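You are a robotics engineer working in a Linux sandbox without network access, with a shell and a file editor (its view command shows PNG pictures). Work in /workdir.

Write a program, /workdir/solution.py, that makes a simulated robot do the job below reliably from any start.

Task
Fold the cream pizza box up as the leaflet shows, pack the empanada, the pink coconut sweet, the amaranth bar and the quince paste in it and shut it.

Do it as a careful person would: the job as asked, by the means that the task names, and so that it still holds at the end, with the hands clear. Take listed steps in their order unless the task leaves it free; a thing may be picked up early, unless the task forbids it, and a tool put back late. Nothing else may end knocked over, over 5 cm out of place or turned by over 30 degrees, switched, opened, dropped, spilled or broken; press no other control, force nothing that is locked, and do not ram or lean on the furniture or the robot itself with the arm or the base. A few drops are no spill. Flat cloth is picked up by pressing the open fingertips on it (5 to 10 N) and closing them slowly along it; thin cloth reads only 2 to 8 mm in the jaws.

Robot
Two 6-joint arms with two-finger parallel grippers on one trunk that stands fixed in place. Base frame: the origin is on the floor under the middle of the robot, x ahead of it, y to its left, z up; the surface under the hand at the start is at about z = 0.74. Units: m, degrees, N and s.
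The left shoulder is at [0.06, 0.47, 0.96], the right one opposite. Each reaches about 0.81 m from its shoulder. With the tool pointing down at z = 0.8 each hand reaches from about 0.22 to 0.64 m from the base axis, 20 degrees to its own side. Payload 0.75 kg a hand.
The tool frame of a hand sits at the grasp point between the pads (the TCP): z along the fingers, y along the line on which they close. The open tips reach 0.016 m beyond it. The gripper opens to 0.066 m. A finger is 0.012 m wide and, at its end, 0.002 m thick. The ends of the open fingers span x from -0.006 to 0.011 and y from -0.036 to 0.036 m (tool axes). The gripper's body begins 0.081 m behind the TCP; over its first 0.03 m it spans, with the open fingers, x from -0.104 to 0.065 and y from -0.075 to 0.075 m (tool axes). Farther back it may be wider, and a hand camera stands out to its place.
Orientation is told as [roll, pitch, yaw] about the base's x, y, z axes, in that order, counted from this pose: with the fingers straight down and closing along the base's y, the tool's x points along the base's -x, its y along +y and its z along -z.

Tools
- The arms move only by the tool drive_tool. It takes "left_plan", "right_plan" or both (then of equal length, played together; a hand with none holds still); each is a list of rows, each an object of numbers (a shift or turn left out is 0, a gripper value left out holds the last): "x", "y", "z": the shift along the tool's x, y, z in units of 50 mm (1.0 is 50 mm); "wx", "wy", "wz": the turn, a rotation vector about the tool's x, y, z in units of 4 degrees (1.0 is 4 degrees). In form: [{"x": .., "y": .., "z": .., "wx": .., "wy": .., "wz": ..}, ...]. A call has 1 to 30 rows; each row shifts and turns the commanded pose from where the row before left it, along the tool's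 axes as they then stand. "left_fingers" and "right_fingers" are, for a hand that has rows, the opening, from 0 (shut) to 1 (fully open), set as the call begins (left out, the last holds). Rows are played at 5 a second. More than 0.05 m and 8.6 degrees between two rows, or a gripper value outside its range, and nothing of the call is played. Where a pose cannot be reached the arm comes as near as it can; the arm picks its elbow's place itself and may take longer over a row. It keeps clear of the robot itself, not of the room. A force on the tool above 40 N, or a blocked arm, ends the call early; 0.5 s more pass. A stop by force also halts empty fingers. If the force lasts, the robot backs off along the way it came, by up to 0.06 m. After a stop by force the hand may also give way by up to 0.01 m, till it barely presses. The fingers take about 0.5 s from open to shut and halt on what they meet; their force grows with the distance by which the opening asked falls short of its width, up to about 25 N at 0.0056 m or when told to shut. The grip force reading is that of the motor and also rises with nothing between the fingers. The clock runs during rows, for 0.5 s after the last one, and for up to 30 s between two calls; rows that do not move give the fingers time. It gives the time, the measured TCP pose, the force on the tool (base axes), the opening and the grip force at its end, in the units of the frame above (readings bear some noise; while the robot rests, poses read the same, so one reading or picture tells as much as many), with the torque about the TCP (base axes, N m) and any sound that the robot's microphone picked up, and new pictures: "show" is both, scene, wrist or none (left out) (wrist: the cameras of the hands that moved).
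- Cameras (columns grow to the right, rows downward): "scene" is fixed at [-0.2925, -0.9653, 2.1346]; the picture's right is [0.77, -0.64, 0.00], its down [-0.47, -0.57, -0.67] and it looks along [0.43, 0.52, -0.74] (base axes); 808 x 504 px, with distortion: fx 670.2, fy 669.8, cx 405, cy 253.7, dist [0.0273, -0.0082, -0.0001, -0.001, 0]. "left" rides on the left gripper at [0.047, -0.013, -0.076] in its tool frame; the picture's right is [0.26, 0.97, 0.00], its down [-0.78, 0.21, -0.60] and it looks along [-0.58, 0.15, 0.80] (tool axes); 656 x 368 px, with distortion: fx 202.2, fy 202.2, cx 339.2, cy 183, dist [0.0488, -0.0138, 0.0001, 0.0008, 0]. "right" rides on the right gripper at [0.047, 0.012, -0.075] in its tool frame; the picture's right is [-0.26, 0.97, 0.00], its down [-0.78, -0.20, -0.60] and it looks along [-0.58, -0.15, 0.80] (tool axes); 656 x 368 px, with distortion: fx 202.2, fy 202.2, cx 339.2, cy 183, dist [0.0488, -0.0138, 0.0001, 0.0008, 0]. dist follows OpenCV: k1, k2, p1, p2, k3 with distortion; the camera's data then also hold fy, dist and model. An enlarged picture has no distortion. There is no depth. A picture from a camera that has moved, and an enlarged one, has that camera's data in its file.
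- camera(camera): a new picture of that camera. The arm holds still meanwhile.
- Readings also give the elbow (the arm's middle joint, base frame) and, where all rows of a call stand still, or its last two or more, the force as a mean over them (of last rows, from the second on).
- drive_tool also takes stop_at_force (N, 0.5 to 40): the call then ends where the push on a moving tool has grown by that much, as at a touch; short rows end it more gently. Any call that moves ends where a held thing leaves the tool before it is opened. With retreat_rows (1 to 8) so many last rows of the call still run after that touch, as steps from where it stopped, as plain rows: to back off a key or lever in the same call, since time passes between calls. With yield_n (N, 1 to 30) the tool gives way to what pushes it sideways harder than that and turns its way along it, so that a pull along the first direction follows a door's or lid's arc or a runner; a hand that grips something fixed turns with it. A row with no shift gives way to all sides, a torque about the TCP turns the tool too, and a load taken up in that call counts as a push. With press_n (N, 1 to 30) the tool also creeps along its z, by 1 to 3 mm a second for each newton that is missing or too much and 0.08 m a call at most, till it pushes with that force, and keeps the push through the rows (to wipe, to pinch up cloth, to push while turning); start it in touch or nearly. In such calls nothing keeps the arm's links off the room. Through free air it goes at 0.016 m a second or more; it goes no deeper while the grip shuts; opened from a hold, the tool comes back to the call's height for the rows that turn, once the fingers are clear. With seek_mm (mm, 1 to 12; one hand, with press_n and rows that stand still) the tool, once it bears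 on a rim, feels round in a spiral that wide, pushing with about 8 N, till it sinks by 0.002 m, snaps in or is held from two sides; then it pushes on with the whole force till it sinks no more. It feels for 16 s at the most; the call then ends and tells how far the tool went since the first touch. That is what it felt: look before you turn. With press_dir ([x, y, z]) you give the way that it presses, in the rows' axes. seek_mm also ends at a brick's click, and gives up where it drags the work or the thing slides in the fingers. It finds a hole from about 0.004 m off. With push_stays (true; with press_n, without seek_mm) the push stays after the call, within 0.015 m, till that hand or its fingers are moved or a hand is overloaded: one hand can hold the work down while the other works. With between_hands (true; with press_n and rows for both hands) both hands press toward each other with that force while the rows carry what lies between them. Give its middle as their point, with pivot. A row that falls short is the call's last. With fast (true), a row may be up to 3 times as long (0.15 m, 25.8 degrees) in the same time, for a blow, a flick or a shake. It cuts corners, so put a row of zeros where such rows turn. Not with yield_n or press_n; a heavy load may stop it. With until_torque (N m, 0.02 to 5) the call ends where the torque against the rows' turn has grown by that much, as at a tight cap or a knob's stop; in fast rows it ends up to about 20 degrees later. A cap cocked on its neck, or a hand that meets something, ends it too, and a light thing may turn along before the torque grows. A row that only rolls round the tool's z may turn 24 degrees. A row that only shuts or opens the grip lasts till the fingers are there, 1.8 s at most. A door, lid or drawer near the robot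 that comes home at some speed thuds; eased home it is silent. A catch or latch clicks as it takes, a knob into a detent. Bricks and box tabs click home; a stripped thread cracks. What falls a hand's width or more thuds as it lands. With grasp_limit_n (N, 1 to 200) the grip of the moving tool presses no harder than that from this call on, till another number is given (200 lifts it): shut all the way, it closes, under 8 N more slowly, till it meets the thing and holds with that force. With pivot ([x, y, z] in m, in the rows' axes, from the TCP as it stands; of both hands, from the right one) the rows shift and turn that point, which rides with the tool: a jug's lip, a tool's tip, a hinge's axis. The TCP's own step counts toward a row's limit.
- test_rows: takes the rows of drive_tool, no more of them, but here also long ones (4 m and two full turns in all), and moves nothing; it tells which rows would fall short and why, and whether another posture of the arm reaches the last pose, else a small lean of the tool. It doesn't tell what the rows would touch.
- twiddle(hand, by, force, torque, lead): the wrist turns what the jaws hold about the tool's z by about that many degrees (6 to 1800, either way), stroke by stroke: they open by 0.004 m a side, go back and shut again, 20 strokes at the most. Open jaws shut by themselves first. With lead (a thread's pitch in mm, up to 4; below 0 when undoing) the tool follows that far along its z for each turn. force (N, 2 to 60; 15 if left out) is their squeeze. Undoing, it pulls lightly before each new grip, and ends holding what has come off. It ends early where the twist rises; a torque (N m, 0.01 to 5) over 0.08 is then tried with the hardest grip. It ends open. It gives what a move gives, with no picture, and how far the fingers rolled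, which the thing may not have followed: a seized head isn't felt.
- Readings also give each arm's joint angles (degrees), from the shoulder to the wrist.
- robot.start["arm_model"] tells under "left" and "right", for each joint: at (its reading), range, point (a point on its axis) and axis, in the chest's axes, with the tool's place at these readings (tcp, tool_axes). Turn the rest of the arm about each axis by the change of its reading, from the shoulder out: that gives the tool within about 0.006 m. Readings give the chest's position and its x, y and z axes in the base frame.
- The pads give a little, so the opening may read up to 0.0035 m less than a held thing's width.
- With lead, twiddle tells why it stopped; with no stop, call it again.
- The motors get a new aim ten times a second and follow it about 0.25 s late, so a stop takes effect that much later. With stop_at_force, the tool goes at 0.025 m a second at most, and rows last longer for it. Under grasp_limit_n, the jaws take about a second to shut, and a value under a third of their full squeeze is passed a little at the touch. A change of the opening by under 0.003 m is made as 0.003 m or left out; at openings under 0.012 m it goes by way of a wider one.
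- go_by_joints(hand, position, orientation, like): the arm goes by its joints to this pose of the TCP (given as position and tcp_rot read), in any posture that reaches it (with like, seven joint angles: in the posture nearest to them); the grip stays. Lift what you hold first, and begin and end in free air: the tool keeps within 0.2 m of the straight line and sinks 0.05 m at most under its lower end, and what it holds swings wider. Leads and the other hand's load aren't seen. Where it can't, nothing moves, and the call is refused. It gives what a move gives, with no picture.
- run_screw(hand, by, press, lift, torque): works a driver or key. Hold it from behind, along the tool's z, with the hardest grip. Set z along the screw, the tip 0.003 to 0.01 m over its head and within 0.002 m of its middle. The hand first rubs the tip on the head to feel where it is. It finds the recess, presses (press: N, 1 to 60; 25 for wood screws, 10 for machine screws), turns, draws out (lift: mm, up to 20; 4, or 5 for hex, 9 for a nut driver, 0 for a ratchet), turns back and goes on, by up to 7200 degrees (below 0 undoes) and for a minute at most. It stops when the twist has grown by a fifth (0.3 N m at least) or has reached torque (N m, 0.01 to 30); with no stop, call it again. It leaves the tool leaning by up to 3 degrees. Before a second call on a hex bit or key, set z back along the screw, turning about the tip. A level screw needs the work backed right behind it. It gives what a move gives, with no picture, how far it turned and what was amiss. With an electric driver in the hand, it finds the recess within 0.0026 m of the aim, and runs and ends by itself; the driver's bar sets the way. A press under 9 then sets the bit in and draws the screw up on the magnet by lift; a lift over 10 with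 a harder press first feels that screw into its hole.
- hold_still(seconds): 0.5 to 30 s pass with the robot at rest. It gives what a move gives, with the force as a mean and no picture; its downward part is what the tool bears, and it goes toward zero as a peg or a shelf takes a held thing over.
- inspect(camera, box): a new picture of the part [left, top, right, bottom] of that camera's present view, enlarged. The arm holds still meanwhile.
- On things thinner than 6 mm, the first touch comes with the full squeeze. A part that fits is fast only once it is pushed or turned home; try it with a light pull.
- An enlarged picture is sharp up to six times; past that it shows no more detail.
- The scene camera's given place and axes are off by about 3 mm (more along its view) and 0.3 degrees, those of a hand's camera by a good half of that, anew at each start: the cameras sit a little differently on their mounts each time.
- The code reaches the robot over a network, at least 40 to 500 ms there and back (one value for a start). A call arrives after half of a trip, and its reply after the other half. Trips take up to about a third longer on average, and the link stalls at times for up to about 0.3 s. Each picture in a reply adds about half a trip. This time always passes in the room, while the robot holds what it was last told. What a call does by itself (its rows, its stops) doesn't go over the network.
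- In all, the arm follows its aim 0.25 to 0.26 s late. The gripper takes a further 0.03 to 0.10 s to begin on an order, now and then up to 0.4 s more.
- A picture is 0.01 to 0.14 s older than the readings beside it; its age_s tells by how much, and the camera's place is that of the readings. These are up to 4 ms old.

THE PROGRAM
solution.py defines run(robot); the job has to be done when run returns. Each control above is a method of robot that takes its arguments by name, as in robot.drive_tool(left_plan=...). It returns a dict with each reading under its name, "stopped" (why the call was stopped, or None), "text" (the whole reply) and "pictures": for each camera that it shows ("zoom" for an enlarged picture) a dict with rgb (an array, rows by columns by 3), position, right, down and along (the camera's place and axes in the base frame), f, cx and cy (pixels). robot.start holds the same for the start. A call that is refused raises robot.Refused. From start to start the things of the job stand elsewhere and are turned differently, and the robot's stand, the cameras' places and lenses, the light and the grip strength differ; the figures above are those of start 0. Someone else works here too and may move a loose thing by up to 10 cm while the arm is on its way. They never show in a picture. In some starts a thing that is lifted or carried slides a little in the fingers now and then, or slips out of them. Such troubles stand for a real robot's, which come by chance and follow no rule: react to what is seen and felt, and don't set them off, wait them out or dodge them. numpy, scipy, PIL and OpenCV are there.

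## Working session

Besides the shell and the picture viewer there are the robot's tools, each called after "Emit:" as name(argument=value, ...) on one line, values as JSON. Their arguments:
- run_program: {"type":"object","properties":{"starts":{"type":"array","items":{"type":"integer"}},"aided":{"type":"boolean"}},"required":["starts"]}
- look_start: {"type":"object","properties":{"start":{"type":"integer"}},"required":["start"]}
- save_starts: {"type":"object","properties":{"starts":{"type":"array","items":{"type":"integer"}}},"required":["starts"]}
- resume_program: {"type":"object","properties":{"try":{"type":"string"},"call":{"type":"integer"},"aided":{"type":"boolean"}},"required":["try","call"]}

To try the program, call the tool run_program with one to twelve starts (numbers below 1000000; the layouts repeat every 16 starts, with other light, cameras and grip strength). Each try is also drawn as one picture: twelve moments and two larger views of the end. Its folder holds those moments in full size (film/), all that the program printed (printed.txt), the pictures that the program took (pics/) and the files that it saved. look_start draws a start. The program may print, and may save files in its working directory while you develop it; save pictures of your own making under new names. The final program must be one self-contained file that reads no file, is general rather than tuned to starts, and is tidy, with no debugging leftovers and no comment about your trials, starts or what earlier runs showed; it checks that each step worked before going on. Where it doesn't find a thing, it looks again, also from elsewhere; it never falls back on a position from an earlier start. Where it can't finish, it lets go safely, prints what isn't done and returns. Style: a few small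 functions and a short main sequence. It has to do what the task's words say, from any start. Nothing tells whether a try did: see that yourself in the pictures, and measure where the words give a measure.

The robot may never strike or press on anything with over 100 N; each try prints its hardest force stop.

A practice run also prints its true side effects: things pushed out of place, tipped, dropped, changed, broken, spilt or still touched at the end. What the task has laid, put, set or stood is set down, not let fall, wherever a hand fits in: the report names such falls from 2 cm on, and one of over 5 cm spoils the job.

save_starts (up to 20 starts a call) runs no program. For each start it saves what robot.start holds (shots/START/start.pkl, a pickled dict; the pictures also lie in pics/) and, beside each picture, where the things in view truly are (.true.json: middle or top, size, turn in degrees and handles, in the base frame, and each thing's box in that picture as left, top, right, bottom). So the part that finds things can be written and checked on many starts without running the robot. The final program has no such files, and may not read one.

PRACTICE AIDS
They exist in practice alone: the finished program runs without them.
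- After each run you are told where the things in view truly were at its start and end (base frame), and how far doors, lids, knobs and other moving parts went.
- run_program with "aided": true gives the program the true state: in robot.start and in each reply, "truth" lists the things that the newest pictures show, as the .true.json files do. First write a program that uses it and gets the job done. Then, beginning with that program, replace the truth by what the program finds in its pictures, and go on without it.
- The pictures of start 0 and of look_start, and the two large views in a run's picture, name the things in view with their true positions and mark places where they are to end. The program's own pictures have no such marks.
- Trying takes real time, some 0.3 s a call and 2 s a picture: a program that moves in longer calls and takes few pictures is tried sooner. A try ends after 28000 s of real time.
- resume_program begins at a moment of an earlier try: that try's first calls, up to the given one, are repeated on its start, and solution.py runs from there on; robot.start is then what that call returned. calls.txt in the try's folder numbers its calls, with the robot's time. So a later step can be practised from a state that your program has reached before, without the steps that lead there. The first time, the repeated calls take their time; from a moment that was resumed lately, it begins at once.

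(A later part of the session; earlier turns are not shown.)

```bash
cd /workdir && cat src/6_fold.py
```

```text
# ---------------------------------------------------------------- ways of bending card

PAD_SLOPE = 4.7
# The blank's centre of weight, and spots to drag it by: u, v, and the radius at which its friction then seems to act.
BALANCE = np.array([0, 75])
SPOTS = [(0, 190, 280), (0, 225, 280), (0, 318, 230)] + [
    (s * u, v, radius) for s in (-1, 1) for u, v, radius in ((106, -112, 180), (106, 108, 180), (98, 232, 220))]
# Rolling the front wall over: the hand's lean and opening, the outer tip's x and z, and the downward push.
ROLL = [(33, 45, 5, 36, 3), (18, 42, 7, 36, 6), (8, 37, 8, 33, 10), (2, 33, 8, 28, 12), (0, 28, 7, 23, 13),
        (0, 23, 5, 22, 10), (0, 20, 3.5, 22, 7), (0, 15, 3, 22, 5)]
LOCKED = {'front wall': 90, 'wall top': 78, 'inner wall': 101, 'left side': 89, 'right side': 89,
          'left front ear': 90, 'right front ear': 90}
SPRUNG = {'front wall': 48, 'wall top': 15, 'inner wall': 87, 'left side': 84, 'right side': 84,
          'left front ear': 78, 'right front ear': 78}


def crease(box, name, v=None):
    """Frame on the table under a panel's crease, with x pointing outward over the flat panel."""
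    _, point, out, _ = PANELS[name]
    return box.T @ pose([point[0], point[1] if v is None else v, 0], turn(Z, out))


def length(name):
    _, point, out, outline = PANELS[name]
    return 48.4 if name == 'inner wall' else ((np.array(outline) - point) @ cs(out)).max()


def face(r, angle):
    """The point (x, z) on the outer face of a raised panel, r from its crease."""
    return r * cs(angle) + 1.5 * cs(angle - 90) + [0, 1.5]


def finger(H, x, z, lean, side, half, pitch=0, y=0):
    """Tool pose with one fingertip at (x, y, z) of the crease frame H: the outer one if half, which is half
    the opening, is positive. The wrist leans outward; side is 1 for the tool's y to point outward."""
    R = turn(Y, lean) @ turn(X, pitch) @ turn(Z, -90 * side) @ DOWN
    return H @ pose(np.array([x, y, z]) - R @ (TIP + [0, side * half, 0]), R)


def sprung_back(angle):
    return 0.62 * (angle - 11)


def hold(arm, box, v, force, opening=60, lean=25, z=3):
    """Press both fingertips on the box's middle line."""
    at = lambda above: post(box.T, 0, v, z + above, 90 * arm.side, lean)
    approach(arm, box, lambda: at(10), 120, grip=opening, limit=200)
    arm.move([at(4), at(0)], step=3)
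    arm.move(at(0), push=-force * Z)


def dragged(T, spot, target):
    """Where the box comes to lie when a spot on it is dragged to a target."""
    lever = spot[:2] - BALANCE
    for point in np.linspace(apply(T, np.r_[spot[:2], 0]), target, 5)[1:]:
        step = apply(inv(T), point) - np.r_[spot[:2], 0]
        angle = np.degrees((lever[0] * step[1] - lever[1] * step[0]) / (lever @ lever + spot[2] ** 2))
        T = T @ pose(step) @ about(np.r_[spot[:2], 0], Z, angle)
    return T


def plan_drag(arm, box, place):
    """The spot and the target of the drag that does most to bring the box to a place, within the free part of the table."""
    def excess(T):
        x, y, _ = apply(T, rim).T
        return np.array([x[y < 350].max() - 585, -140 - y.min(), y.max() - 520, 350 - apply(T, np.r_[BALANCE, 0])[0]])

    def cost(drag):
        spot, start, target = drag
        ends, T = np.array([start, target]), dragged(box.T, spot, target)
        awkward = [np.linalg.norm((ends - arm.pivots[1])[:, :2], axis=1).max() - 590, np.abs(ends[:, 0] - 435).max() - 125,
                   *(excess(T) - allowed)]
        shift, angle = gap(T, place)
        return shift + 0.5 * angle ** 2 + 3 * angle + 0.03 * np.linalg.norm(target - start) + 20 * max(0, *awkward)

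    frames = box.frames()
    rim = np.array([apply(inv(box.T) @ frame, point) for frame, point in zip(frames[EDGES[0]], EDGES[1])])
    allowed, drags = np.max([excess(box.T), excess(place), np.zeros(4)], axis=0), []
    for spot in np.array(SPOTS + [(0, v * arm.side, 330) for v in (-35, 0, 25)]):
        start, end = (apply(T, np.r_[spot[:2], 0]) for T in (box.T, place))
        if frames[panel_at(spot)][2, 2] > 0.998:
            steps = [np.r_[far * cs(way), 0] for far in (15, 35, 70, 120) for way in range(0, 360, 30)]
            drags += [(spot, start, start + step) for step in steps + [end - start, (place - box.T)[:3, 3]]]
    spot, _, target = min(drags, key=cost)
    return spot, target


def bring(arm, box, place, play=(8, 4)):
    """Slide the box to a place under the shut fingertips, if it is not there."""
    at = lambda point, z: post(on_table(*point[:2]), 0, 0, z, 90 * arm.side, 25)
    for _ in range(14):
        if (gap(box.T, place) < play).all():
            return
        park(arm.other)
        spot, target = plan_drag(arm, box, place)
        approach(arm, box, lambda: at(apply(box.T, np.r_[spot[:2], 0]), 13), 120, grip=0, limit=200)
        start, aim = apply(box.T, np.r_[spot[:2], 0]), target
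        arm.move([at(start, 7), at(start, 3)], step=3)
        arm.move(at(start, 3), push=-18 * Z)
        offset = start - arm.T[:3, 3]
        for _ in range(2):
            arm.move(at(aim, 3), step=10, push=-18 * Z, rest=1)
            reached = np.r_[(arm.T[:3, 3] + offset)[:2], TABLE]
            aim = aim + np.clip(target - reached, -10, 10)
        box.T = dragged(box.T, spot, reached)
        arm.move(up(arm.T, 30))
        arm.move(up(arm.goal, 70), grip=66)
        inspect(arm, box)
    require((gap(box.T, place) < np.multiply(play, 2)).all(), 'the box does not slide to its working place')


def crimp(arm, box, name, again, side, v=None, most=40, pitch=0):
    """Give a low panel a bend with one hand: the inner finger holds the card down, the outer one brings it up.
    Where a flat panel has slipped from it before, the outer finger dips lower."""
    start, size = np.clip(box[name], 0, 50), length(name)
    dip, limit = ((0.3, 1.3, 2)[again % 3], 12) if start < 4 else (0, 10)
    edge, roll = face(size, start), np.interp(start, [0, 6, 35, 55], [-2.4, -2, 0, 17])
    anchor = np.array([max(edge[0] - (61 - (edge[1] - 3) * cs(roll)[1]) / cs(roll)[0], -45), 3.0])
    on_pad = max((edge - anchor) @ cs(roll + 90), 0)

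    def jaws(angle):
        """The roll and the opening that keep the panel's edge at the same place on the pad."""
        d = face(size, angle) - anchor
        roll = bearing(d) - np.degrees(np.arcsin(on_pad / np.linalg.norm(d)))
        return roll, d @ cs(roll) - on_pad * np.tan(np.radians(PAD_SLOPE))

    def at(roll, opening, above=0):
        z = 3 + above + 2 * max(cs(roll)[1], 0) + 6 * abs(cs(pitch)[1])
        return finger(crease(box, name, v), anchor[0], z, dip - roll, side, -opening / 2, pitch)

    end, double = start, name == 'inner wall'
    while end < (80 if double or start > 4 else 36) and jaws(end + 2)[0] < most:
        end += 2
    push, squeeze = -(22 if start < 15 else 19) * Z, np.interp(on_pad, [4, 15], [14, 6])
    approach(arm, box, lambda: at(roll, 66, edge[1] + 10), 100, grip=66, limit=limit)
    arm.move([at(roll, 66, 10), at(roll, 66, 4), at(roll, 66)], step=6)
    arm.move(at(roll, 66), push=push)
    for angle in np.linspace(start, end, int(np.ceil((end - start) / 18)) + 1):
        roll, opening = jaws(angle)
        arm.move(at(roll, opening - 2), rate=4, push=push, grip=opening - squeeze, rest=5 * (angle == start))
    if end > 40:
        arm.wait(2)
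    rest = max(sprung_back(end), start)
    for angle in np.linspace(end, rest + 6, int(np.ceil((end - rest) / 26)) + 1)[1:]:
        roll, opening = jaws(angle)
        arm.move(at(roll, opening - 1), rate=4, push=-8 * Z, grip=opening - 1)
    arm.move(at(roll, opening, 4), grip=opening + 3, rest=1)
    opening = min(opening + 10, 66)
    free = at(roll, opening, 5) @ pose([0, 0, -on_pad - 12])
    arm.move([at(roll, opening, 5), free, up(free, 30)], step=12, grip=opening)
    box.expect(name, max(rest - 10 * double, start), 7)
    arm.move(pose((80 if double else -80) * crease(box, name)[:3, 0]) @ up(arm.goal, max(TABLE + 100 - arm.goal[2, 3], 0)))
    inspect(arm, box, 100)


def sweep(arm, box, name, side, end, seconds, v=None, lean=15, pitch=0):
    """Bring a raised panel over with the pad of the outer finger, while the other hand holds the box."""
    def tip(angle):
        return face(length(name), angle) - np.interp(angle, [12, 25, 50], [9, 12, 8]) * cs(max(angle, 90 - lean - PAD_SLOPE))

    at = lambda p: finger(crease(box, name, v), *p, lean, side, 22.5, pitch)
    first = lambda: np.maximum(tip(box[name]), [-99, 2.5])
    approach(arm, box, lambda: at(first() + [9, 25]), grip=45)
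    arm.move([at(first() + [8, 1]), at(first())], step=6)
    angles = np.arange(min(box[name] + 5, end - 15), end - 14, 5)
    arm.move([at(tip(angle)) for angle in angles], step=10)
    aim = angles[-1]
    for child, (parent, *_) in PANELS.items():
        if parent == name:
            box.expect(child, -8, 5, 5)
    for _ in range(5):
        reached = lambda: bearing(apply(inv(crease(box, name, v)), arm.tip(side))[::2] - [0, 1.5]) + 2
        box.expect(name, reached(), 6)
        look(arm, box)
        if reached() > end - 2:
            break
        aim = min(aim + 0.7 * (end - reached()), end + 25)
        arm.move(at(tip(aim)), step=3)
    arm.wait(seconds)
    back = 0.55 * end - 5
    arm.move([at(tip(angle)) for angle in np.linspace(aim, back, 8)[1:]] + [at(tip(back) + [6, 25])], step=10)
    box.expect(name, sprung_back(end) + 3, 8)
    inspect(arm, box)


def turn_ear(arm, box, wall, end, r):
    """Sweep an ear inward with the tip of the outer finger, low down so that its side wall stays upright.
    The left hand does the back ears and the right hand the front ones."""
    su, sv = (-1 if wall == 'left' else 1), arm.side
    side, ear = f'{wall} side', f'{wall} {"back" if sv > 0 else "front"} ear'

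    def at(angle, out=0, z=7):
        c, s = cs(angle)
        return post(box.T, su * (62.5 - r * s + 2 * c + out), sv * (89.2 + r * c + 2 * s), z, sv * 90, 20)

    splay = lambda: (r + 12) * max(-cs(box[ear])[1], 0)
    out = lambda: 47 * cs(box[side])[0] + splay() + 9
    approach(arm, box, lambda: at(0, out(), 60), grip=40)
    arm.move([at(0, out(), 25), at(0, 8 + splay())], step=12)
    arm.move([at(angle) for angle in np.linspace(0, end, 19)], step=10)
    arm.wait(4)
    arm.move([at(angle) for angle in np.linspace(end, 60, 6)[1:]] + [at(55, 0, 65)], step=12)
    box.expect(ear, 70, 12)
    box.expect(side, doubt=4)
    arm.move(post(box.T, -su * 5, sv * 90, 90, sv * 90, 20))
    inspect(arm, box)


def nudge(arm, box, wall):
    """Push a side wall in until its ears stand on the floor of the box."""
    at = lambda out, z: post(box.T, (-1 if wall == 'left' else 1) * (63 + out), -52, z, -90, 20)
    approach(arm, box, lambda: at(22, 65), 90, grip=40)
    arm.move([at(22, 38), at(-7, 38)], step=8, rest=2)
    arm.move([at(16, 38), at(16, 70)], step=12)
    box.expect(f'{wall} side', doubt=4)


def pinch_ear(arm, box, wall, end):
    """Straddle a side wall and squeeze its back ear against it."""
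    su, ear = (-1 if wall == 'left' else 1), f'{wall} back ear'

    def at(angle, opening=46, back=0, z=8):
        c, s = cs(angle)
        return post(box.T, su * (81.5 - 36 * s + 1.5 * c + opening / 2), 89.2 + 36 * c + 1.5 * s + back, z, 90, 20)

    approach(arm, box, lambda: at(box[ear], 46, 22, 62), 100, grip=46, limit=8)
    arm.move([at(box[ear], 46, 14, 30), at(box[ear], 46, 9)], step=12)
    arm.move([at(angle) for angle in np.linspace(box[ear], 115, 7)], step=10)
    for angle in (128, 142, end):
        opening = 1.5 + cs(angle) @ [-1.5, 36]
        arm.move(at(angle, opening), step=4, grip=opening - 2, rest=1)
    arm.wait(4)
    arm.move([at(angle) for angle in np.linspace(end - 15, 75, 6)] + [at(75, 46, 10, 65)], step=12, grip=46)
    box.expect(ear, sprung_back(end), 9)
    inspect(arm, box, 100)


def curl_front(arm, box):
    """Give the front wall a first bend, then curl the inner wall back over it."""
    def tip(angle):
        wall = np.interp(angle, [30, 70, 105, 130], [16, 26, 26, 14])
        top = wall + np.interp(angle, [25, 60], [2, 11])
        edge = 49.1 * cs(wall) + 6.8 * cs(top) + face(48.4, top + angle)
        return edge - 15 * cs(max(top + angle, 78 - PAD_SLOPE))

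    at = lambda p, lean=12: finger(crease(box, 'front wall'), *p, lean, -1, 20)
    approach(arm, box, lambda: at((114, 30), 33), grip=40, limit=200)
    start = box['inner wall']
    arm.move([at((110, 2.5), 33), at((66, 2.5), 33)], step=8)
    arm.move([at(face(66, angle), 33) for angle in range(8, 41, 8)], step=8, rest=5)
    arm.move([at(face(68, 14), 33), at(tip(start) + [4, -3])], step=8)
    arm.move([at(tip(angle)) for angle in np.arange(start + 5, 151, 5)], step=8)
    arm.wait(15)
    arm.move([at(tip(angle)) for angle in np.linspace(150, 90, 6)[1:]] + [at((75, 55)), at((85, 75))], step=10)
    box.expect('front wall', 11, 5)
    box.expect('wall top', 0, 2)
    box.expect('inner wall', 85, 12)
    inspect(arm, box, 120)


def roll_front(arm, box):
    """Raise the front wall, then pinch the inner wall down behind the ears. The hand keeps its hold."""
    def tip(angle):
        return face(56, angle) - np.interp(angle, [12, 25, 50, 80], [7, 12, 12, 13]) * cs(max(angle, 55))

    H = lambda: crease(box, 'front wall')
    at = lambda p, lean, y=52, opening=66: finger(H(), *p, lean, -1, opening / 2, 0, y)
    first = lambda: np.maximum(tip(box['front wall']), [0, 2])
    approach(arm, box, lambda: at(first() + [36, 40], 30, 0), 120, grip=66, limit=12)
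    inward = -H()[:3, 0]
    arm.move([at(first() + [16, 0], 30, 0), at(first(), 30, 0)], step=6)
    arm.move([at(tip(angle), 30, 0) for angle in np.linspace(box['front wall'], 84, 18)[1:]], step=8, push=0.7 * inward)
    arm.wait(10)
    arm.move([at(tip(65), 30, 0), at(face(43, 42), 40, 0), at(face(43, 42), 40), at(face(34, 42), 42)], step=8)
    arm.move([at(face(34, angle), 42) for angle in (55, 68, 78, 85)], step=6, push=inward)
    for rows, out in ((ROLL, 0), (ROLL[2:], 3), (ROLL[2:], 5)):
        lag = np.zeros(2)
        for lean, opening, x, z, force in rows:
            spot = np.array([x + out * (opening > 25), z])
            arm.move(at(spot + lag, lean, opening=opening), step=4, rate=3, grip=opening - 1, limit=200, push=-force * Z, rest=1)
            lag = np.clip(lag + 0.5 * (spot - apply(inv(H()), arm.tip(-1))[::2]), [-6, -9], 6)
        arm.move(at((1.5 + lag[0] / 2, 18), 0, opening=8), grip=0, push=-6 * Z, rest=6)
        if arm.width < 12:
            break
    require(arm.width < 12, 'the inner wall does not come down')
    arm.move(at((1.5 + lag[0] / 2, 14), -4, opening=8), grip=0, limit=12, push=-10 * Z, rest=3)
    for name, angle in LOCKED.items():
        box.expect(name, angle, 2)
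    box.expect('wall top', 58, 5)
    box.expect('inner wall', 121, 5)


def press_front(left, right, box):
    """Press on the wall top until the tabs click into their slots, while the right hand pinches the wall."""
    at = lambda z, u=-66, v=-82: post(box.T, u, v, z, 155, 34, 55)
    left.move(up(left.goal, 70))
    approach(left, box, lambda: at(75, -70, 20), 90, grip=0, limit=200)
    left.move(at(62), step=15)
    left.move(at(53), step=4)
    for force in (12, 22, 28, 33, 37, 41, 45):
        if not clicked(left):
            left.move(at(50), push=-force * Z, rest=2)
        if not clicked(left) and force in (12, 33):
            right.move(right.goal, grip=0, limit=10 if force < 30 else 16, push=-(14 if force < 30 else 20) * Z, rest=2)
    left.move([at(58), at(64, -70, -40), at(80, -70, 20)], step=12)
    require(clicked(left), 'the tabs of the inner wall are not in their slots')
    right.move(right.T, grip=40, rest=2)
    right.move(pose(-15 * box.T[:3, 1]) @ up(right.goal, 60))


def clicked(arm):
    return 'click' in arm.heard + arm.other.heard


def on_lid(wall, lid, r, out=1.5):
    """The point (v, z) that is r along the lid from its crease and out from its outer face."""
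    return [86.7, 1.5] + 48.9 * cs(wall) + r * cs(wall + lid) + out * cs(wall + lid - 90)


def lift_lid(arm, box, end=62):
    """Pinch the lid's flap and lift it until the back wall keeps a bend."""
    def at(wall, r=15, out=1):
        angle = wall + box['flap'] + np.interp(wall, [0, end], [2, -4])
        return finger(box.T @ pose(R=turn(Z, 90)), *(on_lid(wall, 0, 163.4 + out, 0) + r * cs(angle)), 90 - angle, 1, 0)

    start = max(box['back wall'], 0)
    approach(arm, box, lambda: at(start, 55, 0), grip=36, limit=200)
    arm.move(at(start, 15, 0), step=12)
    arm.move(at(start, 15, 0), grip=0, rest=3)
    arm.move([at(wall) for wall in np.arange(start + 2, end + 1, 2)], step=15)
    arm.wait(5)
    arm.move([at(wall) for wall in np.linspace(end, 26, 8)[1:]], step=15)
    arm.move(at(26), grip=40, rest=1)
    arm.move(at(26, 65))
    box.expect('back wall', 21, 4)
    box.expect('lid', 1, 2)
    box.expect('flap', doubt=3)
    inspect(arm, box)


def behind_lid(box, u, wall, lid=0, r=None):
    """Tool pose with the shut fingers on the outside of the lid."""
    lean = np.interp(wall, [50, 90], [43, 35])
    r = r or np.interp(wall + lid, [60, 90, 120], [141, 110, 80])
    v, z = on_lid(wall, lid, r, 1.5 + (163.4 - r) * np.tan(np.radians(max(104 - lean - wall, 0))))
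    return post(box.T, u, v + 6 * cs(lean)[0], z - 12 * cs(lean)[1], 90, lean)


def raise_lid(arm, box, u):
    """Reach under the half-raised lid and stand it and the back wall up."""
    start = lambda: box['back wall'] + 0.7 * box['lid'] + 4
    away = lambda v, z: pose(box.T[:3, :3] @ [0, v, z]) @ behind_lid(box, u, start() - 3)
    approach(arm, box, lambda: away(60, 20), 210, grip=0, limit=200)
    arm.move([away(40, 0), away(0, 0)], step=12)
    arm.move([behind_lid(box, u, wall) for wall in np.arange(start(), 91, 2)], step=15)


def prop_lid(arm, box):
    """Bend the back wall so far that the lid stays half open."""
    raise_lid(arm, box, 0)
    arm.move([behind_lid(box, 0, 90, lid, 110) for lid in range(3, 22, 3)], step=15)
    arm.wait(15)
    path = [behind_lid(box, 0, wall) for wall in range(90, 47, -6)]
    arm.move(path + [pose(40 * box.T[:3, 1]) @ path[-1]], step=15)
    box.expect('back wall', 43, 5)
    box.expect('lid', 6, 4)
    inspect(arm, box, 210)


def swing_lid(left, right, box):
    """Bring the lid over until its flap hangs above the front wall."""
    hold(right, box, -82, 15, lean=38, z=50)
    raise_lid(left, box, 20)
    left.move([behind_lid(box, 20, 90, lid) for lid in range(3, 64, 3)], step=15)
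    right.move([right.T @ pose([0, 0, -20]), pose(-60 * box.T[:3, 1]) @ right.T @ pose([0, 0, -30])])
    left.move([behind_lid(box, 20, 90, lid) for lid in (66, 69)], step=15)
    box.expect('back wall', 90, 1.5)
    box.expect('lid', 66, 3)


def tuck_lid(left, right, box):
    """Straddle the lid's front corner, squeeze the flap in behind the front wall and press the lid home."""
    def corner(lid, fold, above=0, opening=None, shift=0):
        """The pose and the opening with one tip on the lid and the other on the face of the flap."""
        top = on_lid(90, lid, 128.4, 1.5 + above)
        d = top - (on_lid(90, lid, 163.4, 0) + 27 * cs(90 + lid + fold) + 1.5 * cs(lid + fold))
        opening = opening or np.linalg.norm(d)
        return finger(box.T @ pose(R=turn(Z, -90)), -top[0] - shift, top[1] + 1, bearing(d), -1, -opening / 2), opening

    behind = lambda v, z: post(box.T, 0, v + 5.4, z, 90, 25)
    along = lambda T, point: apply(inv(box.T) @ T, point)[1]
    approach(right, box, lambda: corner(68, box['flap'] + 28, 14, 66)[0], 180, grip=66, limit=200)
    flap, shift = box['flap'], 0
    right.move(corner(72, flap + 20, 0, 66)[0], step=5)
    left.move([up(left.goal, 20), behind(110, 75), behind(102, 22)], grip=60)
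    left.move(behind(87.5, 22), step=4)
    right.move(corner(72, flap - 12, 0, 66)[0], step=5)
    for fold in [*np.linspace(flap, 108, 6), 108, 108]:
        T, opening = corner(72, fold, shift=shift)
        right.move(T, step=4, grip=opening, rest=1)
        slid = max(along(left.T, TIP + 6 * X) - 88.2, 0)
        shift += 0.7 * (along(corner(72, fold)[0], TIP) + slid - along(right.T, TIP))
    right.move(corner(80, 103, shift=shift)[0], step=4, rest=1)
    right.move(corner(80, 72, 0, 52, shift / 2)[0], step=4, grip=52)
    right.move(corner(81, 72, 0, 66)[0], step=4, grip=66)
    right.move(corner(91, 62, 0, 66)[0], step=4, push=-6 * Z, rest=2)
    left.move([behind(105, 22), behind(120, 120)])
    right.move(up(right.T, 120), step=12)
    box.expect('back wall', 88, 3)
    box.expect('lid', 92, 4)
    box.expect('flap', 86, 4)
```

```bash
cd /workdir && cat src/3_view.py src/4_box.py src/5_look.py
```

```text
# ---------------------------------------------------------------- pictures

WOOD = np.array([1.0, 0.77, 0.585])


def white_balance(views):
    """Gains that give the wooden table its standard colour, from pictures of it with the blank on it."""
    ground, colours = np.stack(np.meshgrid(np.arange(290, 590, 4.0), np.arange(-140, 400, 4.0), [TABLE]), -1)[:, :, 0], []
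    for view in views:
        pixels = view.project(ground)
        colour, ahead = view.sample(view.raw, pixels), apply(inv(view.T), ground)[..., 2] > 25
        colours.append(colour[ahead & (view.sample(view.clear, pixels) > 0.99) & (colour.max(-1) < 245) & (colour[..., 0] > 50)])
    colours = np.vstack(colours)
    require(len(colours) > 1000, 'the table is not seen')
    colours /= colours[:, :1]
    blue, split = colours[:, 2], np.median(colours[:, 2])
    for _ in range(8):
        split = (np.median(blue[blue < split]) + np.median(blue[blue >= split])) / 2
    return WOOD / np.median(colours[blue < split], axis=0)


class View:
    """A picture, with its camera's corrected pose and a measure of how much each pixel looks like card."""

    def __init__(self, picture, gains, correction=np.eye(4), mount=np.eye(4)):
        axes = Rotation.from_matrix(np.array([picture[k] for k in ('right', 'down', 'along')]).T).as_matrix()
        self.read = pose(1000 * np.array(picture['position']), axes)
        self.T = correction @ self.read @ mount
        self.focal = np.array([picture['f'], picture.get('fy', picture['f'])])
        self.centre = np.array([picture['cx'], picture['cy']])
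        self.distortion = picture.get('dist', np.zeros(5))
        self.raw = cv2.GaussianBlur(picture['rgb'].astype(np.float32), (0, 0), 0.6)
        self.balance(gains)

    def balance(self, gains):
        self.rgb = (self.raw * gains).astype(np.float32)
        red, blue = self.rgb[..., 0], self.rgb[..., 2]
        self.card = blue - 0.5 * red
        self.light = cv2.GaussianBlur(red, (0, 0), 4) + 20
        robot = (red < np.where(blue > 0.72 * red, 0.42, 0.3) * np.percentile(red, 95)).astype(np.uint8)
        robot = cv2.morphologyEx(robot, cv2.MORPH_OPEN, np.ones((5, 5)))
        self.clear = 1 - cv2.dilate(robot, np.ones((7, 7))).astype(np.float32)

    def project(self, points):
        local = apply(inv(self.T), points)
        x, y = np.moveaxis(local[..., :2] / np.maximum(local[..., 2:], 1), -1, 0)
        k1, k2, p1, p2 = self.distortion[:4]
        r = np.minimum(x * x + y * y, 4.5)
        scale = 1 + k1 * r + k2 * r * r
        x, y = x * scale + 2 * p1 * x * y + p2 * (r + 2 * x * x), y * scale + 2 * p2 * x * y + p1 * (r + 2 * y * y)
        return np.stack([x, y], -1) * self.focal + self.centre

    @staticmethod
    def sample(image, pixels):
        flat = np.clip(pixels, -9, 9999).reshape(-1, pixels.shape[-2], 2).astype(np.float32)
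        values = cv2.remap(image, flat, None, cv2.INTER_LINEAR) if len(flat) else np.zeros(0)
        return values.reshape(pixels.shape[:-1] + image.shape[2:])


# ---------------------------------------------------------------- the box

def mirrored(half):
    return half + [(-u, v) for u, v in reversed(half)]


def list_panels():
    """Each panel of the flat blank: its parent, a point on its crease, its outward bearing and its outline."""
    panels = {
        'floor': (None, (0, 0), 0, mirrored([(81.5, -86.5), (81.5, 86.7)])),
        'front wall': ('floor', (0, -86.5), -90, mirrored([(82.6, -135.6), (82.6, -86.5)])),
        'wall top': ('front wall', (0, -135.6), -90, mirrored([(78.7, -142.4), (78.7, -135.6)])),
        'inner wall': ('wall top', (0, -142.4), -90, mirrored(
            [(28, -190.8), (28, -193.8), (61, -193.8), (61, -190.8), (75.5, -190.8), (78.7, -142.4)])),
        'back wall': ('floor', (0, 86.7), 90, mirrored([(81.5, 86.7), (81.5, 135.6)])),
        'lid': ('back wall', (0, 135.6), 90, mirrored([(77.3, 135.6), (77.3, 299)])),
        'flap': ('lid', (0, 299), 90, mirrored([(72.3, 299), (60.9, 339.2)])),
    }
    for name, s in (('left', -1), ('right', 1)):
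        out, side = 90 - 90 * s, f'{name} side'
        placed = lambda outline: [(s * u, v) for u, v in outline[::s]]
        panels[side] = ('floor', (s * 81.5, 0), out, placed([(81.5, -83.2), (130.7, -83.2), (130.7, 83.2), (81.5, 83.2)]))
        panels[f'{name} front ear'] = (side, (s * 106, -83.2), -90, placed(
            [(84.5, -83.2), (84.5, -144.2), (118.6, -144.2), (128.7, -123.5), (128.7, -83.2)]))
        panels[f'{name} back ear'] = (side, (s * 106, 83.2), 90, placed(
            [(84.5, 83.2), (128.7, 83.2), (128.7, 119), (118.6, 138.6), (84.5, 138.6)]))
        panels[f'{name} wing'] = ('lid', (s * 77.3, 217), out, placed(
            [(77.3, 140.2), (88, 143.8), (98, 152.2), (109, 168), (118, 186), (118, 275), (77.3, 291.5)]))
    return panels


PANELS = list_panels()
NAMES = list(PANELS)
PARENTS = [NAMES.index(parent) if parent else -1 for parent, *_ in PANELS.values()]
CREASES = [(np.r_[point, 1.5], np.cross(np.r_[cs(out), 0], Z)) for _, point, out, _ in PANELS.values()]


def draw_blank():
    blank = np.full((1400, 1400), -1, np.int16)
    for i, (*_, outline) in enumerate(PANELS.values()):
        cv2.fillPoly(blank, [np.round(2 * np.array(outline) + 700).astype(np.int32)], i)
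    return blank


BLANK = draw_blank()


def panel_at(points):
    """Which panel holds these points of the flat blank; -1 for none."""
    cells = np.clip(np.round(2 * points[..., :2] + 700), 0, 1399).astype(int)
    return BLANK[cells[..., 1], cells[..., 0]]


def list_edges():
    """Short pieces of the outlines: panel, middle, half the piece, outward normal, and the crease it lies on or 0."""
    edges = []
    for i, (*_, outline) in enumerate(PANELS.values()):
        corners = np.c_[outline, np.full(len(outline), 1.5)]
        for a, b in zip(corners, np.roll(corners, -1, axis=0)):
            count, out = round(np.linalg.norm(b - a) / 11), np.cross(unit(b - a), Z)
            for k in range(count):
                middle = a + (b - a) * (k + 0.5) / count
                j = panel_at(middle + 1.2 * out)
                crease = max(i, j) if j >= 0 and PARENTS[max(i, j)] == min(i, j) else 0
                edges.append((i, middle, (b - a) / count / 2, out, crease))
    return [np.array(column) for column in zip(*edges)]


EDGES = list_edges()


OFFSETS = np.arange(-40, 40.1, 0.5)
Fit = namedtuple('Fit', 'score found spread support')


class Box:
    """What is believed about the box: its pose, each crease's angle, the doubt about that angle,
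    its slack, by which it may change between two looks, which panels are being worked on and what it holds."""

    def __init__(self, T):
        self.T, self.angles, self.working, self.contents = T, np.zeros(len(NAMES)), [], set()
        self.doubts, self.slacks = np.full(len(NAMES), 0.3), np.zeros(len(NAMES))

    def __getitem__(self, name):
        return self.angles[NAMES.index(name)]

    def copy(self):
        return deepcopy(self)

    def adopt(self, other):
        self.T, self.angles, self.doubts = on_table(*other.T[:2, 3], heading(other.T)), other.angles, other.doubts

    def expect(self, name, angle=None, doubt=10, slack=2):
        i = NAMES.index(name)
        self.angles[i], self.doubts[i], self.slacks[i] = self.angles[i] if angle is None else angle, doubt, slack

    def frames(self):
        """For each panel, the pose that takes its points from the flat blank to where they are."""
        frames = [self.T]
        for parent, crease, angle in zip(PARENTS[1:], CREASES[1:], self.angles[1:]):
            frames.append(frames[parent] @ about(*crease, angle))
        return np.array(frames)

    def depths(self, eye, rays):
        """How far each ray from the eye goes till it meets each panel."""
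        depths = []
        for i, frame in enumerate(self.frames()):
            start, along = apply(inv(frame), eye), rays @ frame[:3, :3]
            depth = (1.5 - start[2]) / np.where(np.abs(along[:, 2]) < 1e-6, 1e-6, along[:, 2])
            depths.append(np.where((depth > 0) & (panel_at(start + depth[:, None] * along) == i), depth, np.inf))
        return np.array(depths).T

    def outline(self, eye):
        """The pieces of edge seen from the eye: panel, middle, half the piece, outward direction, and
        whether card gives way to something else there (1), the reverse (-1), or only the shade changes (0)."""
        panel, middle, half, out, crease = EDGES
        frames = self.frames()[panel]
        half, out = (np.einsum('nij,nj->ni', frames[:, :3, :3], v) for v in (half, out))
        middle = np.einsum('nij,nj->ni', frames[:, :3, :3], middle) + frames[:, :3, 3]
        ray = unit(middle - eye)
        slant = -(ray * frames[:, :3, 2]).sum(1)
        facing = np.sign(slant)[:, None] * frames[:, :3, 2]
        cut = (crease == 0) & ((ray * out).sum(1) < -0.25)
        across = unit(np.cross(half, ray))
        across *= np.sign((across * (out - cut[:, None] * facing)).sum(1))[:, None]
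        inset = np.where((crease > 0) & (slant > 0), 1.5 * np.tan(np.radians(self.angles[crease].clip(0, 110)) / 2), 0)
        near = middle + 1.5 * facing - inset[:, None] * out
        others = np.arange(len(NAMES)) != panel[:, None]
        front = np.where(others, self.depths(eye, unit(near - eye)), np.inf).min(1)
        seen = front > np.linalg.norm(near - eye, axis=1) - 1
        backed = np.isfinite(np.where(others, self.depths(eye, unit(middle + 3.5 * across - eye)), np.inf).min(1))
        faces = seen & (cut | (np.abs(slant) > 0.15)) & ((crease == 0) | (self.angles[crease] > 35))
        rims = seen & cut & backed & (self.angles[panel] > 10)
        kind = np.where(cut | ~backed, 1, 0)
        return [np.concatenate([a[faces], b[rims]]) for a, b in zip(
            (panel, near, half, across, kind), (panel, middle - 1.5 * facing, half, across, -kind))]

    def motions(self, panel, points):
        """How points on the panels move per mm or degree of the pose and of each crease."""
        frames, motions = self.frames(), np.zeros((len(panel), 6 + len(NAMES), 3))
        motions[:, :3] = self.T[:3, :3].T
        motions[:, 3:6] = np.radians(np.cross(self.T[:3, :3].T, (points - self.T[:3, 3])[:, None]))
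        while panel.any():
            for i in set(panel) - {0}:
                pivot, axis = apply(frames[i], CREASES[i][0]), frames[i][:3, :3] @ CREASES[i][1]
                motions[panel == i, 6 + i] = np.radians(np.cross(axis, points[panel == i] - pivot))
            panel = np.take(PARENTS, panel).clip(0)
        return motions

    def evidence(self, view):
        """For each piece of edge in view: the log odds of its lying at each offset across itself, how the
        offset changes with the pose and the angles, its panel and its kind."""
        pieces = self.outline(view.T[:3, 3])
        pixel = view.project(pieces[1])
        along = view.project(pieces[1] + pieces[2]) - pixel
        keep = (np.abs(pixel / view.rgb.shape[1::-1] - 0.5) < 0.53).all(1) & (np.linalg.norm(along, axis=1) > 1.2)
        keep &= apply(inv(view.T), pieces[1])[:, 2] > 25
        panel, middle, _, across, kind, pixel, along = (a[keep] for a in (*pieces, pixel, along))
        normal = unit(along[:, ::-1] * [1, -1])
        normal *= np.sign(((view.project(middle + across) - pixel) * normal).sum(1))[:, None]
        spots = (pixel[:, None, None] + np.linspace(-0.8, 0.8, 5)[:, None, None] * along[:, None, None]
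                 + OFFSETS[:, None] * normal[:, None, None])
        reach = 1.1 * normal[:, None, None]
        step = (view.sample(view.card, spots - reach) - view.sample(view.card, spots + reach)).mean(1)
        step /= view.sample(view.light, spots).mean(1) + 1
        step = np.where(kind[:, None] == 0, 0.6 * np.abs(step), kind[:, None] * step)
        odds = np.log(0.4 + (np.maximum(step, 0) / 0.045) ** 2) * np.where(kind == 0, 0.4, 1)[:, None]
        odds *= view.sample(view.clear, spots).min(1) > 0.99
        moved = view.project(middle[:, None] + 0.1 * self.motions(panel, middle)) - pixel[:, None]
        return odds, (moved * normal[:, None]).sum(2) / 0.1, panel, kind

    def track(self, views, play, blurs=(1, 0.4, 0.1)):
        """Fit the pose, which may be off by play (three shifts, three turns), and the angles to pictures."""
        doubts, change = np.r_[play, self.doubts], np.zeros(6 + len(NAMES))
        for blur in blurs:
            odds, slopes, panel, kind = (np.concatenate(a) for a in zip(*[self.evidence(view) for view in views]))
            if len(odds) < 8:
                return Fit(-99, 0, np.diag(np.square(play)), np.zeros(len(NAMES)))
            step = scan(odds, slopes, -change, doubts, blur)
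            step, weights, information = polish(odds, slopes, -change, doubts, blur, step)
            self.T, self.angles, change = self.T @ twist(step), self.angles + step[6:], change + step
        spread, at = np.linalg.inv(information), odds[np.arange(len(odds)), cell(slopes @ step)]
        self.doubts = np.sqrt(np.diag(spread))[6:]
        counted = (at != 0) & (kind != 0)
        hits, pieces = (np.bincount(panel[counted], w[counted], len(NAMES)) for w in (weights > 0.25, np.ones(len(at))))
        score = rate(odds, slopes, step[None], np.ones(len(odds)))[0] - surprise(change, doubts)
        return Fit(score, hits.sum() / (pieces.sum() + 4), spread[:6, :6], hits / (pieces + 2))

    def searched(self, view, reach, turns):
        """A copy, moved to where its silhouette best fits the card seen on the table."""
        def grid(half):
            steps = np.arange(-half, half + 1, 4.0)
            return np.stack([*np.meshgrid(steps, steps), np.zeros((len(steps),) * 2)], -1)

        eye, size = view.T[:3, 3], 400
        ground = grid(size) + self.T[:3, 3]
        shape = np.isfinite(self.depths(eye, unit(ground.reshape(-1, 3) - eye))).any(1).reshape(ground.shape[:2])
        around = cv2.dilate(shape.astype(np.uint8), np.ones((13, 13))) - shape
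        template = (shape / shape.sum() - around / around.sum()).astype(np.float32)
        like_card = np.clip((view.card / view.light - 0.17) / 0.08, -1, 1) * view.clear
        ground = grid(size + reach) + self.T[:3, 3]
        table = view.sample(like_card, view.project(ground)) * (apply(inv(view.T), ground)[..., 2] > 25)
        fits = []
        for yaw in range(-turns, turns + 1, 3):
            turned = cv2.warpAffine(template, cv2.getRotationMatrix2D((size / 4, size / 4), -yaw, 1), template.shape)
            _, best, _, cell = cv2.minMaxLoc(cv2.matchTemplate(table, turned, cv2.TM_CCORR))
            fits.append((best, yaw, *(self.T[:2, 3] + 4 * np.array(cell) - reach)))
        _, yaw, x, y = max(fits)
        moved = self.copy()
        moved.T = on_table(x, y, heading(self.T) + yaw)
        return moved


def cell(offsets):
    return np.clip(np.round((offsets - OFFSETS[0]) * 2), 0, len(OFFSETS) - 1).astype(int)


def surprise(change, doubts):
    return 3 * np.log1p((change / doubts) ** 2 / 5).sum(-1)


def rate(odds, slopes, trials, widths):
    """How well trial changes of state lay the edges where the picture has them, each edge blurred by a width."""
    rows, levels = np.arange(len(odds)), 0.9 * 1.5 ** np.arange(7)
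    blurred = np.array([cv2.GaussianBlur(np.exp(odds), (0, 1), 2 * level) for level in levels])
    table = np.log(blurred[np.abs(np.log(widths[:, None] / levels)).argmin(1), rows]).clip(None, 2.2)
    table[:, [0, -1]] = 0
    return 0.5 * table[rows, cell(trials @ slopes.T)].sum(1)


def scan(odds, slopes, prior, doubts, blur):
    """Try out places on the table, then each crease's angle in turn, allowing for what is not settled yet."""
    change, loose = np.zeros(len(doubts)), doubts * blur
    creases = [[i] for i in range(6, len(doubts)) if np.abs(slopes[:, i] * doubts[i]).max() > 1]
    for group in [[0, 1, 5]] + creases:
        grid = np.stack(np.meshgrid(*[np.linspace(-3, 3, 91 if len(group) == 1 else 21)] * len(group)), -1)
        trials = np.tile(change, (grid.size // len(group), 1))
        trials[:, group] += grid.reshape(-1, len(group)) * doubts[group] * max(blur, 0.4)
        loose[group] *= 0.12
        widths = np.sqrt(((slopes * loose) ** 2).sum(1) + 0.8)
        change = trials[(rate(odds, slopes, trials, widths) - surprise(trials - prior, doubts)).argmax()]
    return change


def polish(odds, slopes, prior, doubts, blur, change):
    """Settle all of the state together on the nearest edges. Also gives each edge's weight and the information."""
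    tilt = np.linalg.norm((slopes * doubts * blur)[:, 2:5], axis=1)
    for share in (1, 0.7, 0.5, 0.3, 0.2, 0.1, 0, 0):
        width, miss = (1 + share * (1.5 + tilt))[:, None], OFFSETS - (slopes @ change)[:, None]
        belief = (np.exp(odds) - 1.2).clip(0, 400) * np.exp(-0.5 * (miss / width) ** 2) / (5 * width)
        belief /= belief.sum(1, keepdims=True) + 1.5
        information = slopes.T @ (slopes * belief.sum(1)[:, None]) / 2 + np.diag(doubts ** -2.0)
        pull = slopes.T @ (belief * miss).sum(1) / 2 + (prior - change) / doubts ** 2
        change = change + np.linalg.solve(information, pull)
    return change, belief.sum(1), information


# ---------------------------------------------------------------- looking

# Postures for calibration, as arguments of post(): spread so that every joint's error shows.
STANCES = {
    'left': [(390, 20, 140, 135, 35, 90), (370, 180, 140, 45, 40, 60), (400, 190, 110, 45, 40, 30),
             (300, 320, 80, 90, 40, 30), (370, 120, 110, -135, 35, 30), (370, 230, 80, 135, 15, -30),
             (410, 250, 80, 0, 35, -60), (420, 290, 140, 90, 40, -90), (300, 140, 80, -90, 40, -90)],
    'right': [(360, 90, 140, -90, 40, -90), (360, -40, 80, -45, 40, 0), (390, -200, 110, -90, 40, 30),
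              (340, -20, 80, 135, 15, 30), (420, 10, 110, -135, 35, 60), (430, 70, 80, -90, 40, 60),
              (360, 0, 140, -45, 40, 60), (300, -60, 80, 0, 25, 90), (430, -60, 80, 180, 35, 90)]}


def post(T, u, v, z, toward, lean, look=None):
    """Tool pose with the middle between the tips at (u, v, z) of T, the wrist leaning toward one bearing
    and the camera looking toward another, by default the same."""
    R = turn(Z, toward) @ turn(Y, lean) @ turn(Z, 0 if look is None else look - toward) @ DOWN
    return T @ pose(np.array([u, v, z + 6 * np.sin(np.radians(lean))]) - R @ TIP, R)


def park(arm):
    """Move a hand out of the other's way, with its camera on the working place."""
    arm.travel(post(on_table(320, 20 + 270 * arm.side), 0, 0, 240, 100 * arm.side, 30, -70 * arm.side), grip=66)


def sight(arm, q, view, box, anywhere):
    """The joints, the camera in the tool's frame, and the flat blank in the camera's with its spread."""
    view.balance(arm.gains)
    seen = box.searched(view, *((240, 180) if anywhere else (60, 12)))
    seen.track([view], [8, 8, 8, 3, 3, 3])
    fit = seen.track([view], [3, 3, 3, 1, 1, 1])
    if fit.found < 0.6 or np.trace(fit.spread[:3, :3]) > 8:
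        return None
    if anywhere:
        box.adopt(seen)
    return q, inv(arm.fk(q)) @ view.read, inv(view.T) @ seen.T, fit.spread


def calibrate(arm, box, play, least=6):
    """Find the arm's joint offsets, its base and its camera's seat and colour from pictures of the flat blank,
    whose place is known to within play."""
    arm.offsets, arm.base, arm.mount, arm.calibrated, shots, sights = np.zeros(6), np.eye(4), np.eye(4), False, [], []
    for stance in STANCES[arm.hand]:
        arm.travel(post(on_table(0, 0), *stance), 100, grip=66)
        shots.append((arm.q, arm.view()))
    arm.gains = white_balance([view for _, view in shots])
    for q, view in shots:
        sights += filter(None, [sight(arm, q, view, box, not sights and play > 5)])
    require(len(sights) >= least, f'the {arm.hand} camera does not make out the blank')
    shoulder, start = pose(arm.pivots[1]), box.T
    doubts = np.r_[[3] * 6, 5, 5, 5, 0.35, 0.35, 0.35, 1.5, 1.5, 1.5, 0.2, 0.2, 0.2, play, play, play / 4]
    floor = np.diag([0.25, 0.25, 0.25, 0.07, 0.07, 0.07]) ** 2

    def misfit(x):
        arm.offsets, arm.base, arm.mount = x[:6], shoulder @ twist(x[6:12]) @ inv(shoulder), twist(x[12:18])
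        box.T = start @ pose([x[18], x[19], 0], turn(Z, x[20]))
        errors = [np.linalg.solve(np.linalg.cholesky(spread + floor),
                                  untwist(inv(arm.true(q) @ camera @ arm.mount @ blank) @ box.T))
                  for q, camera, blank, spread in sights]
        return np.concatenate(errors + [x / doubts])

    x = np.zeros(len(doubts))
    for loss in ('soft_l1', 'cauchy'):
        x = least_squares(misfit, x, x_scale=doubts, loss=loss).x
    errors = np.sqrt((misfit(x)[:-len(doubts)].reshape(-1, 6) ** 2).mean(1))
    require((errors < 2).sum() >= least, f'the pictures of the {arm.hand} camera do not agree')
    arm.calibrated = True


def look(arm, box):
    """Bring the belief about the box up to date with both hand cameras; tell whether it was found."""
    def fitted(start, shift, blurs=(1, 0.4, 0.1), cost=0):
        seen = start.copy()
        fit = seen.track(views, [shift, shift, 0.8, 0.2, 0.2, shift / 3], blurs)
        return fit.score - cost, fit, seen

    views, prior = [each.view() for each in (arm, arm.other) if each.calibrated], box.copy()
    prior.doubts = np.minimum(np.hypot(box.doubts, box.slacks), np.maximum(box.doubts, 5.5))
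    best = lambda results: max(results, key=lambda result: result[0])
    score, fit, seen = best([fitted(prior, 2.5), fitted(prior, 8, cost=2)])
    if fit.found < 0.5:
        moved = [prior.searched(view, 120, 36) for view in views]
        score, fit, seen = best([(score, fit, seen)] + [fitted(start, 8, cost=12) for start in moved])
    for i in [i for i in map(NAMES.index, box.working) if box.doubts[i] >= 6 and fit.support[i] < 0.35]:
        results, start = [(score, fit, seen)], seen.copy()
        start.doubts = prior.doubts.copy()
        for start.angles[i] in np.arange(0, min(box.angles[i] + 80, 170), 18):
            start.doubts[i] = 7
            results.append(fitted(start, 2, (1, 0.2), cost=4))
        score, fit, seen = best(results)
    LAST[:] = [fit]
    if fit.found > 0.35:
        box.adopt(seen)
    return fit.found > 0.35


LAST = []
def find(arm, box):
    """Look for the box from high up, from several places."""
    for name in box.working:
        box.expect(name, doubt=12)
    for x, y, toward, lean, looking in ((350, 120, 120, 15, -20), (330, 200, 90, 25, -60), (300, 50, 160, 20, 30)):
        arm.travel(post(on_table(x, 20 + y * arm.side), 0, 0, 240, toward * arm.side, lean, looking * arm.side), 240, grip=66)
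        if look(arm, box):
            return
    raise Mishap('the box cannot be found')


def approach(arm, box, goal, height=110, **options):
    """Go to goal() from above, having seen from there that the box is still in its place."""
    for _ in range(3):
        T = goal()
        arm.travel(up(T, max(TABLE + height - T[2, 3], 0)), height, **options)
        if not look(arm, box):
            inspect(arm, box, height + 40)
        if gap(T, goal())[0] < 15:
            return arm.move(goal())
    raise Mishap('the box does not keep its place')


def inspect(arm, box, height=110):
    """Rise and see what has come of the work; rise further if the box is not made out."""
    for rise in (max(TABLE + height - arm.goal[2, 3], 0), 50):
        arm.move(up(arm.goal, rise))
        if look(arm, box):
            return
    raise Mishap('the box is not where it was')


def confirm(arm, box):
    """Look from too near to measure well: keep the belief unless the box has plainly been moved."""
    before, found = box.copy(), look(arm, box)
    if (gap(box.T, before.T) < (11, 4)).all():
        box.adopt(before)
    return found
```

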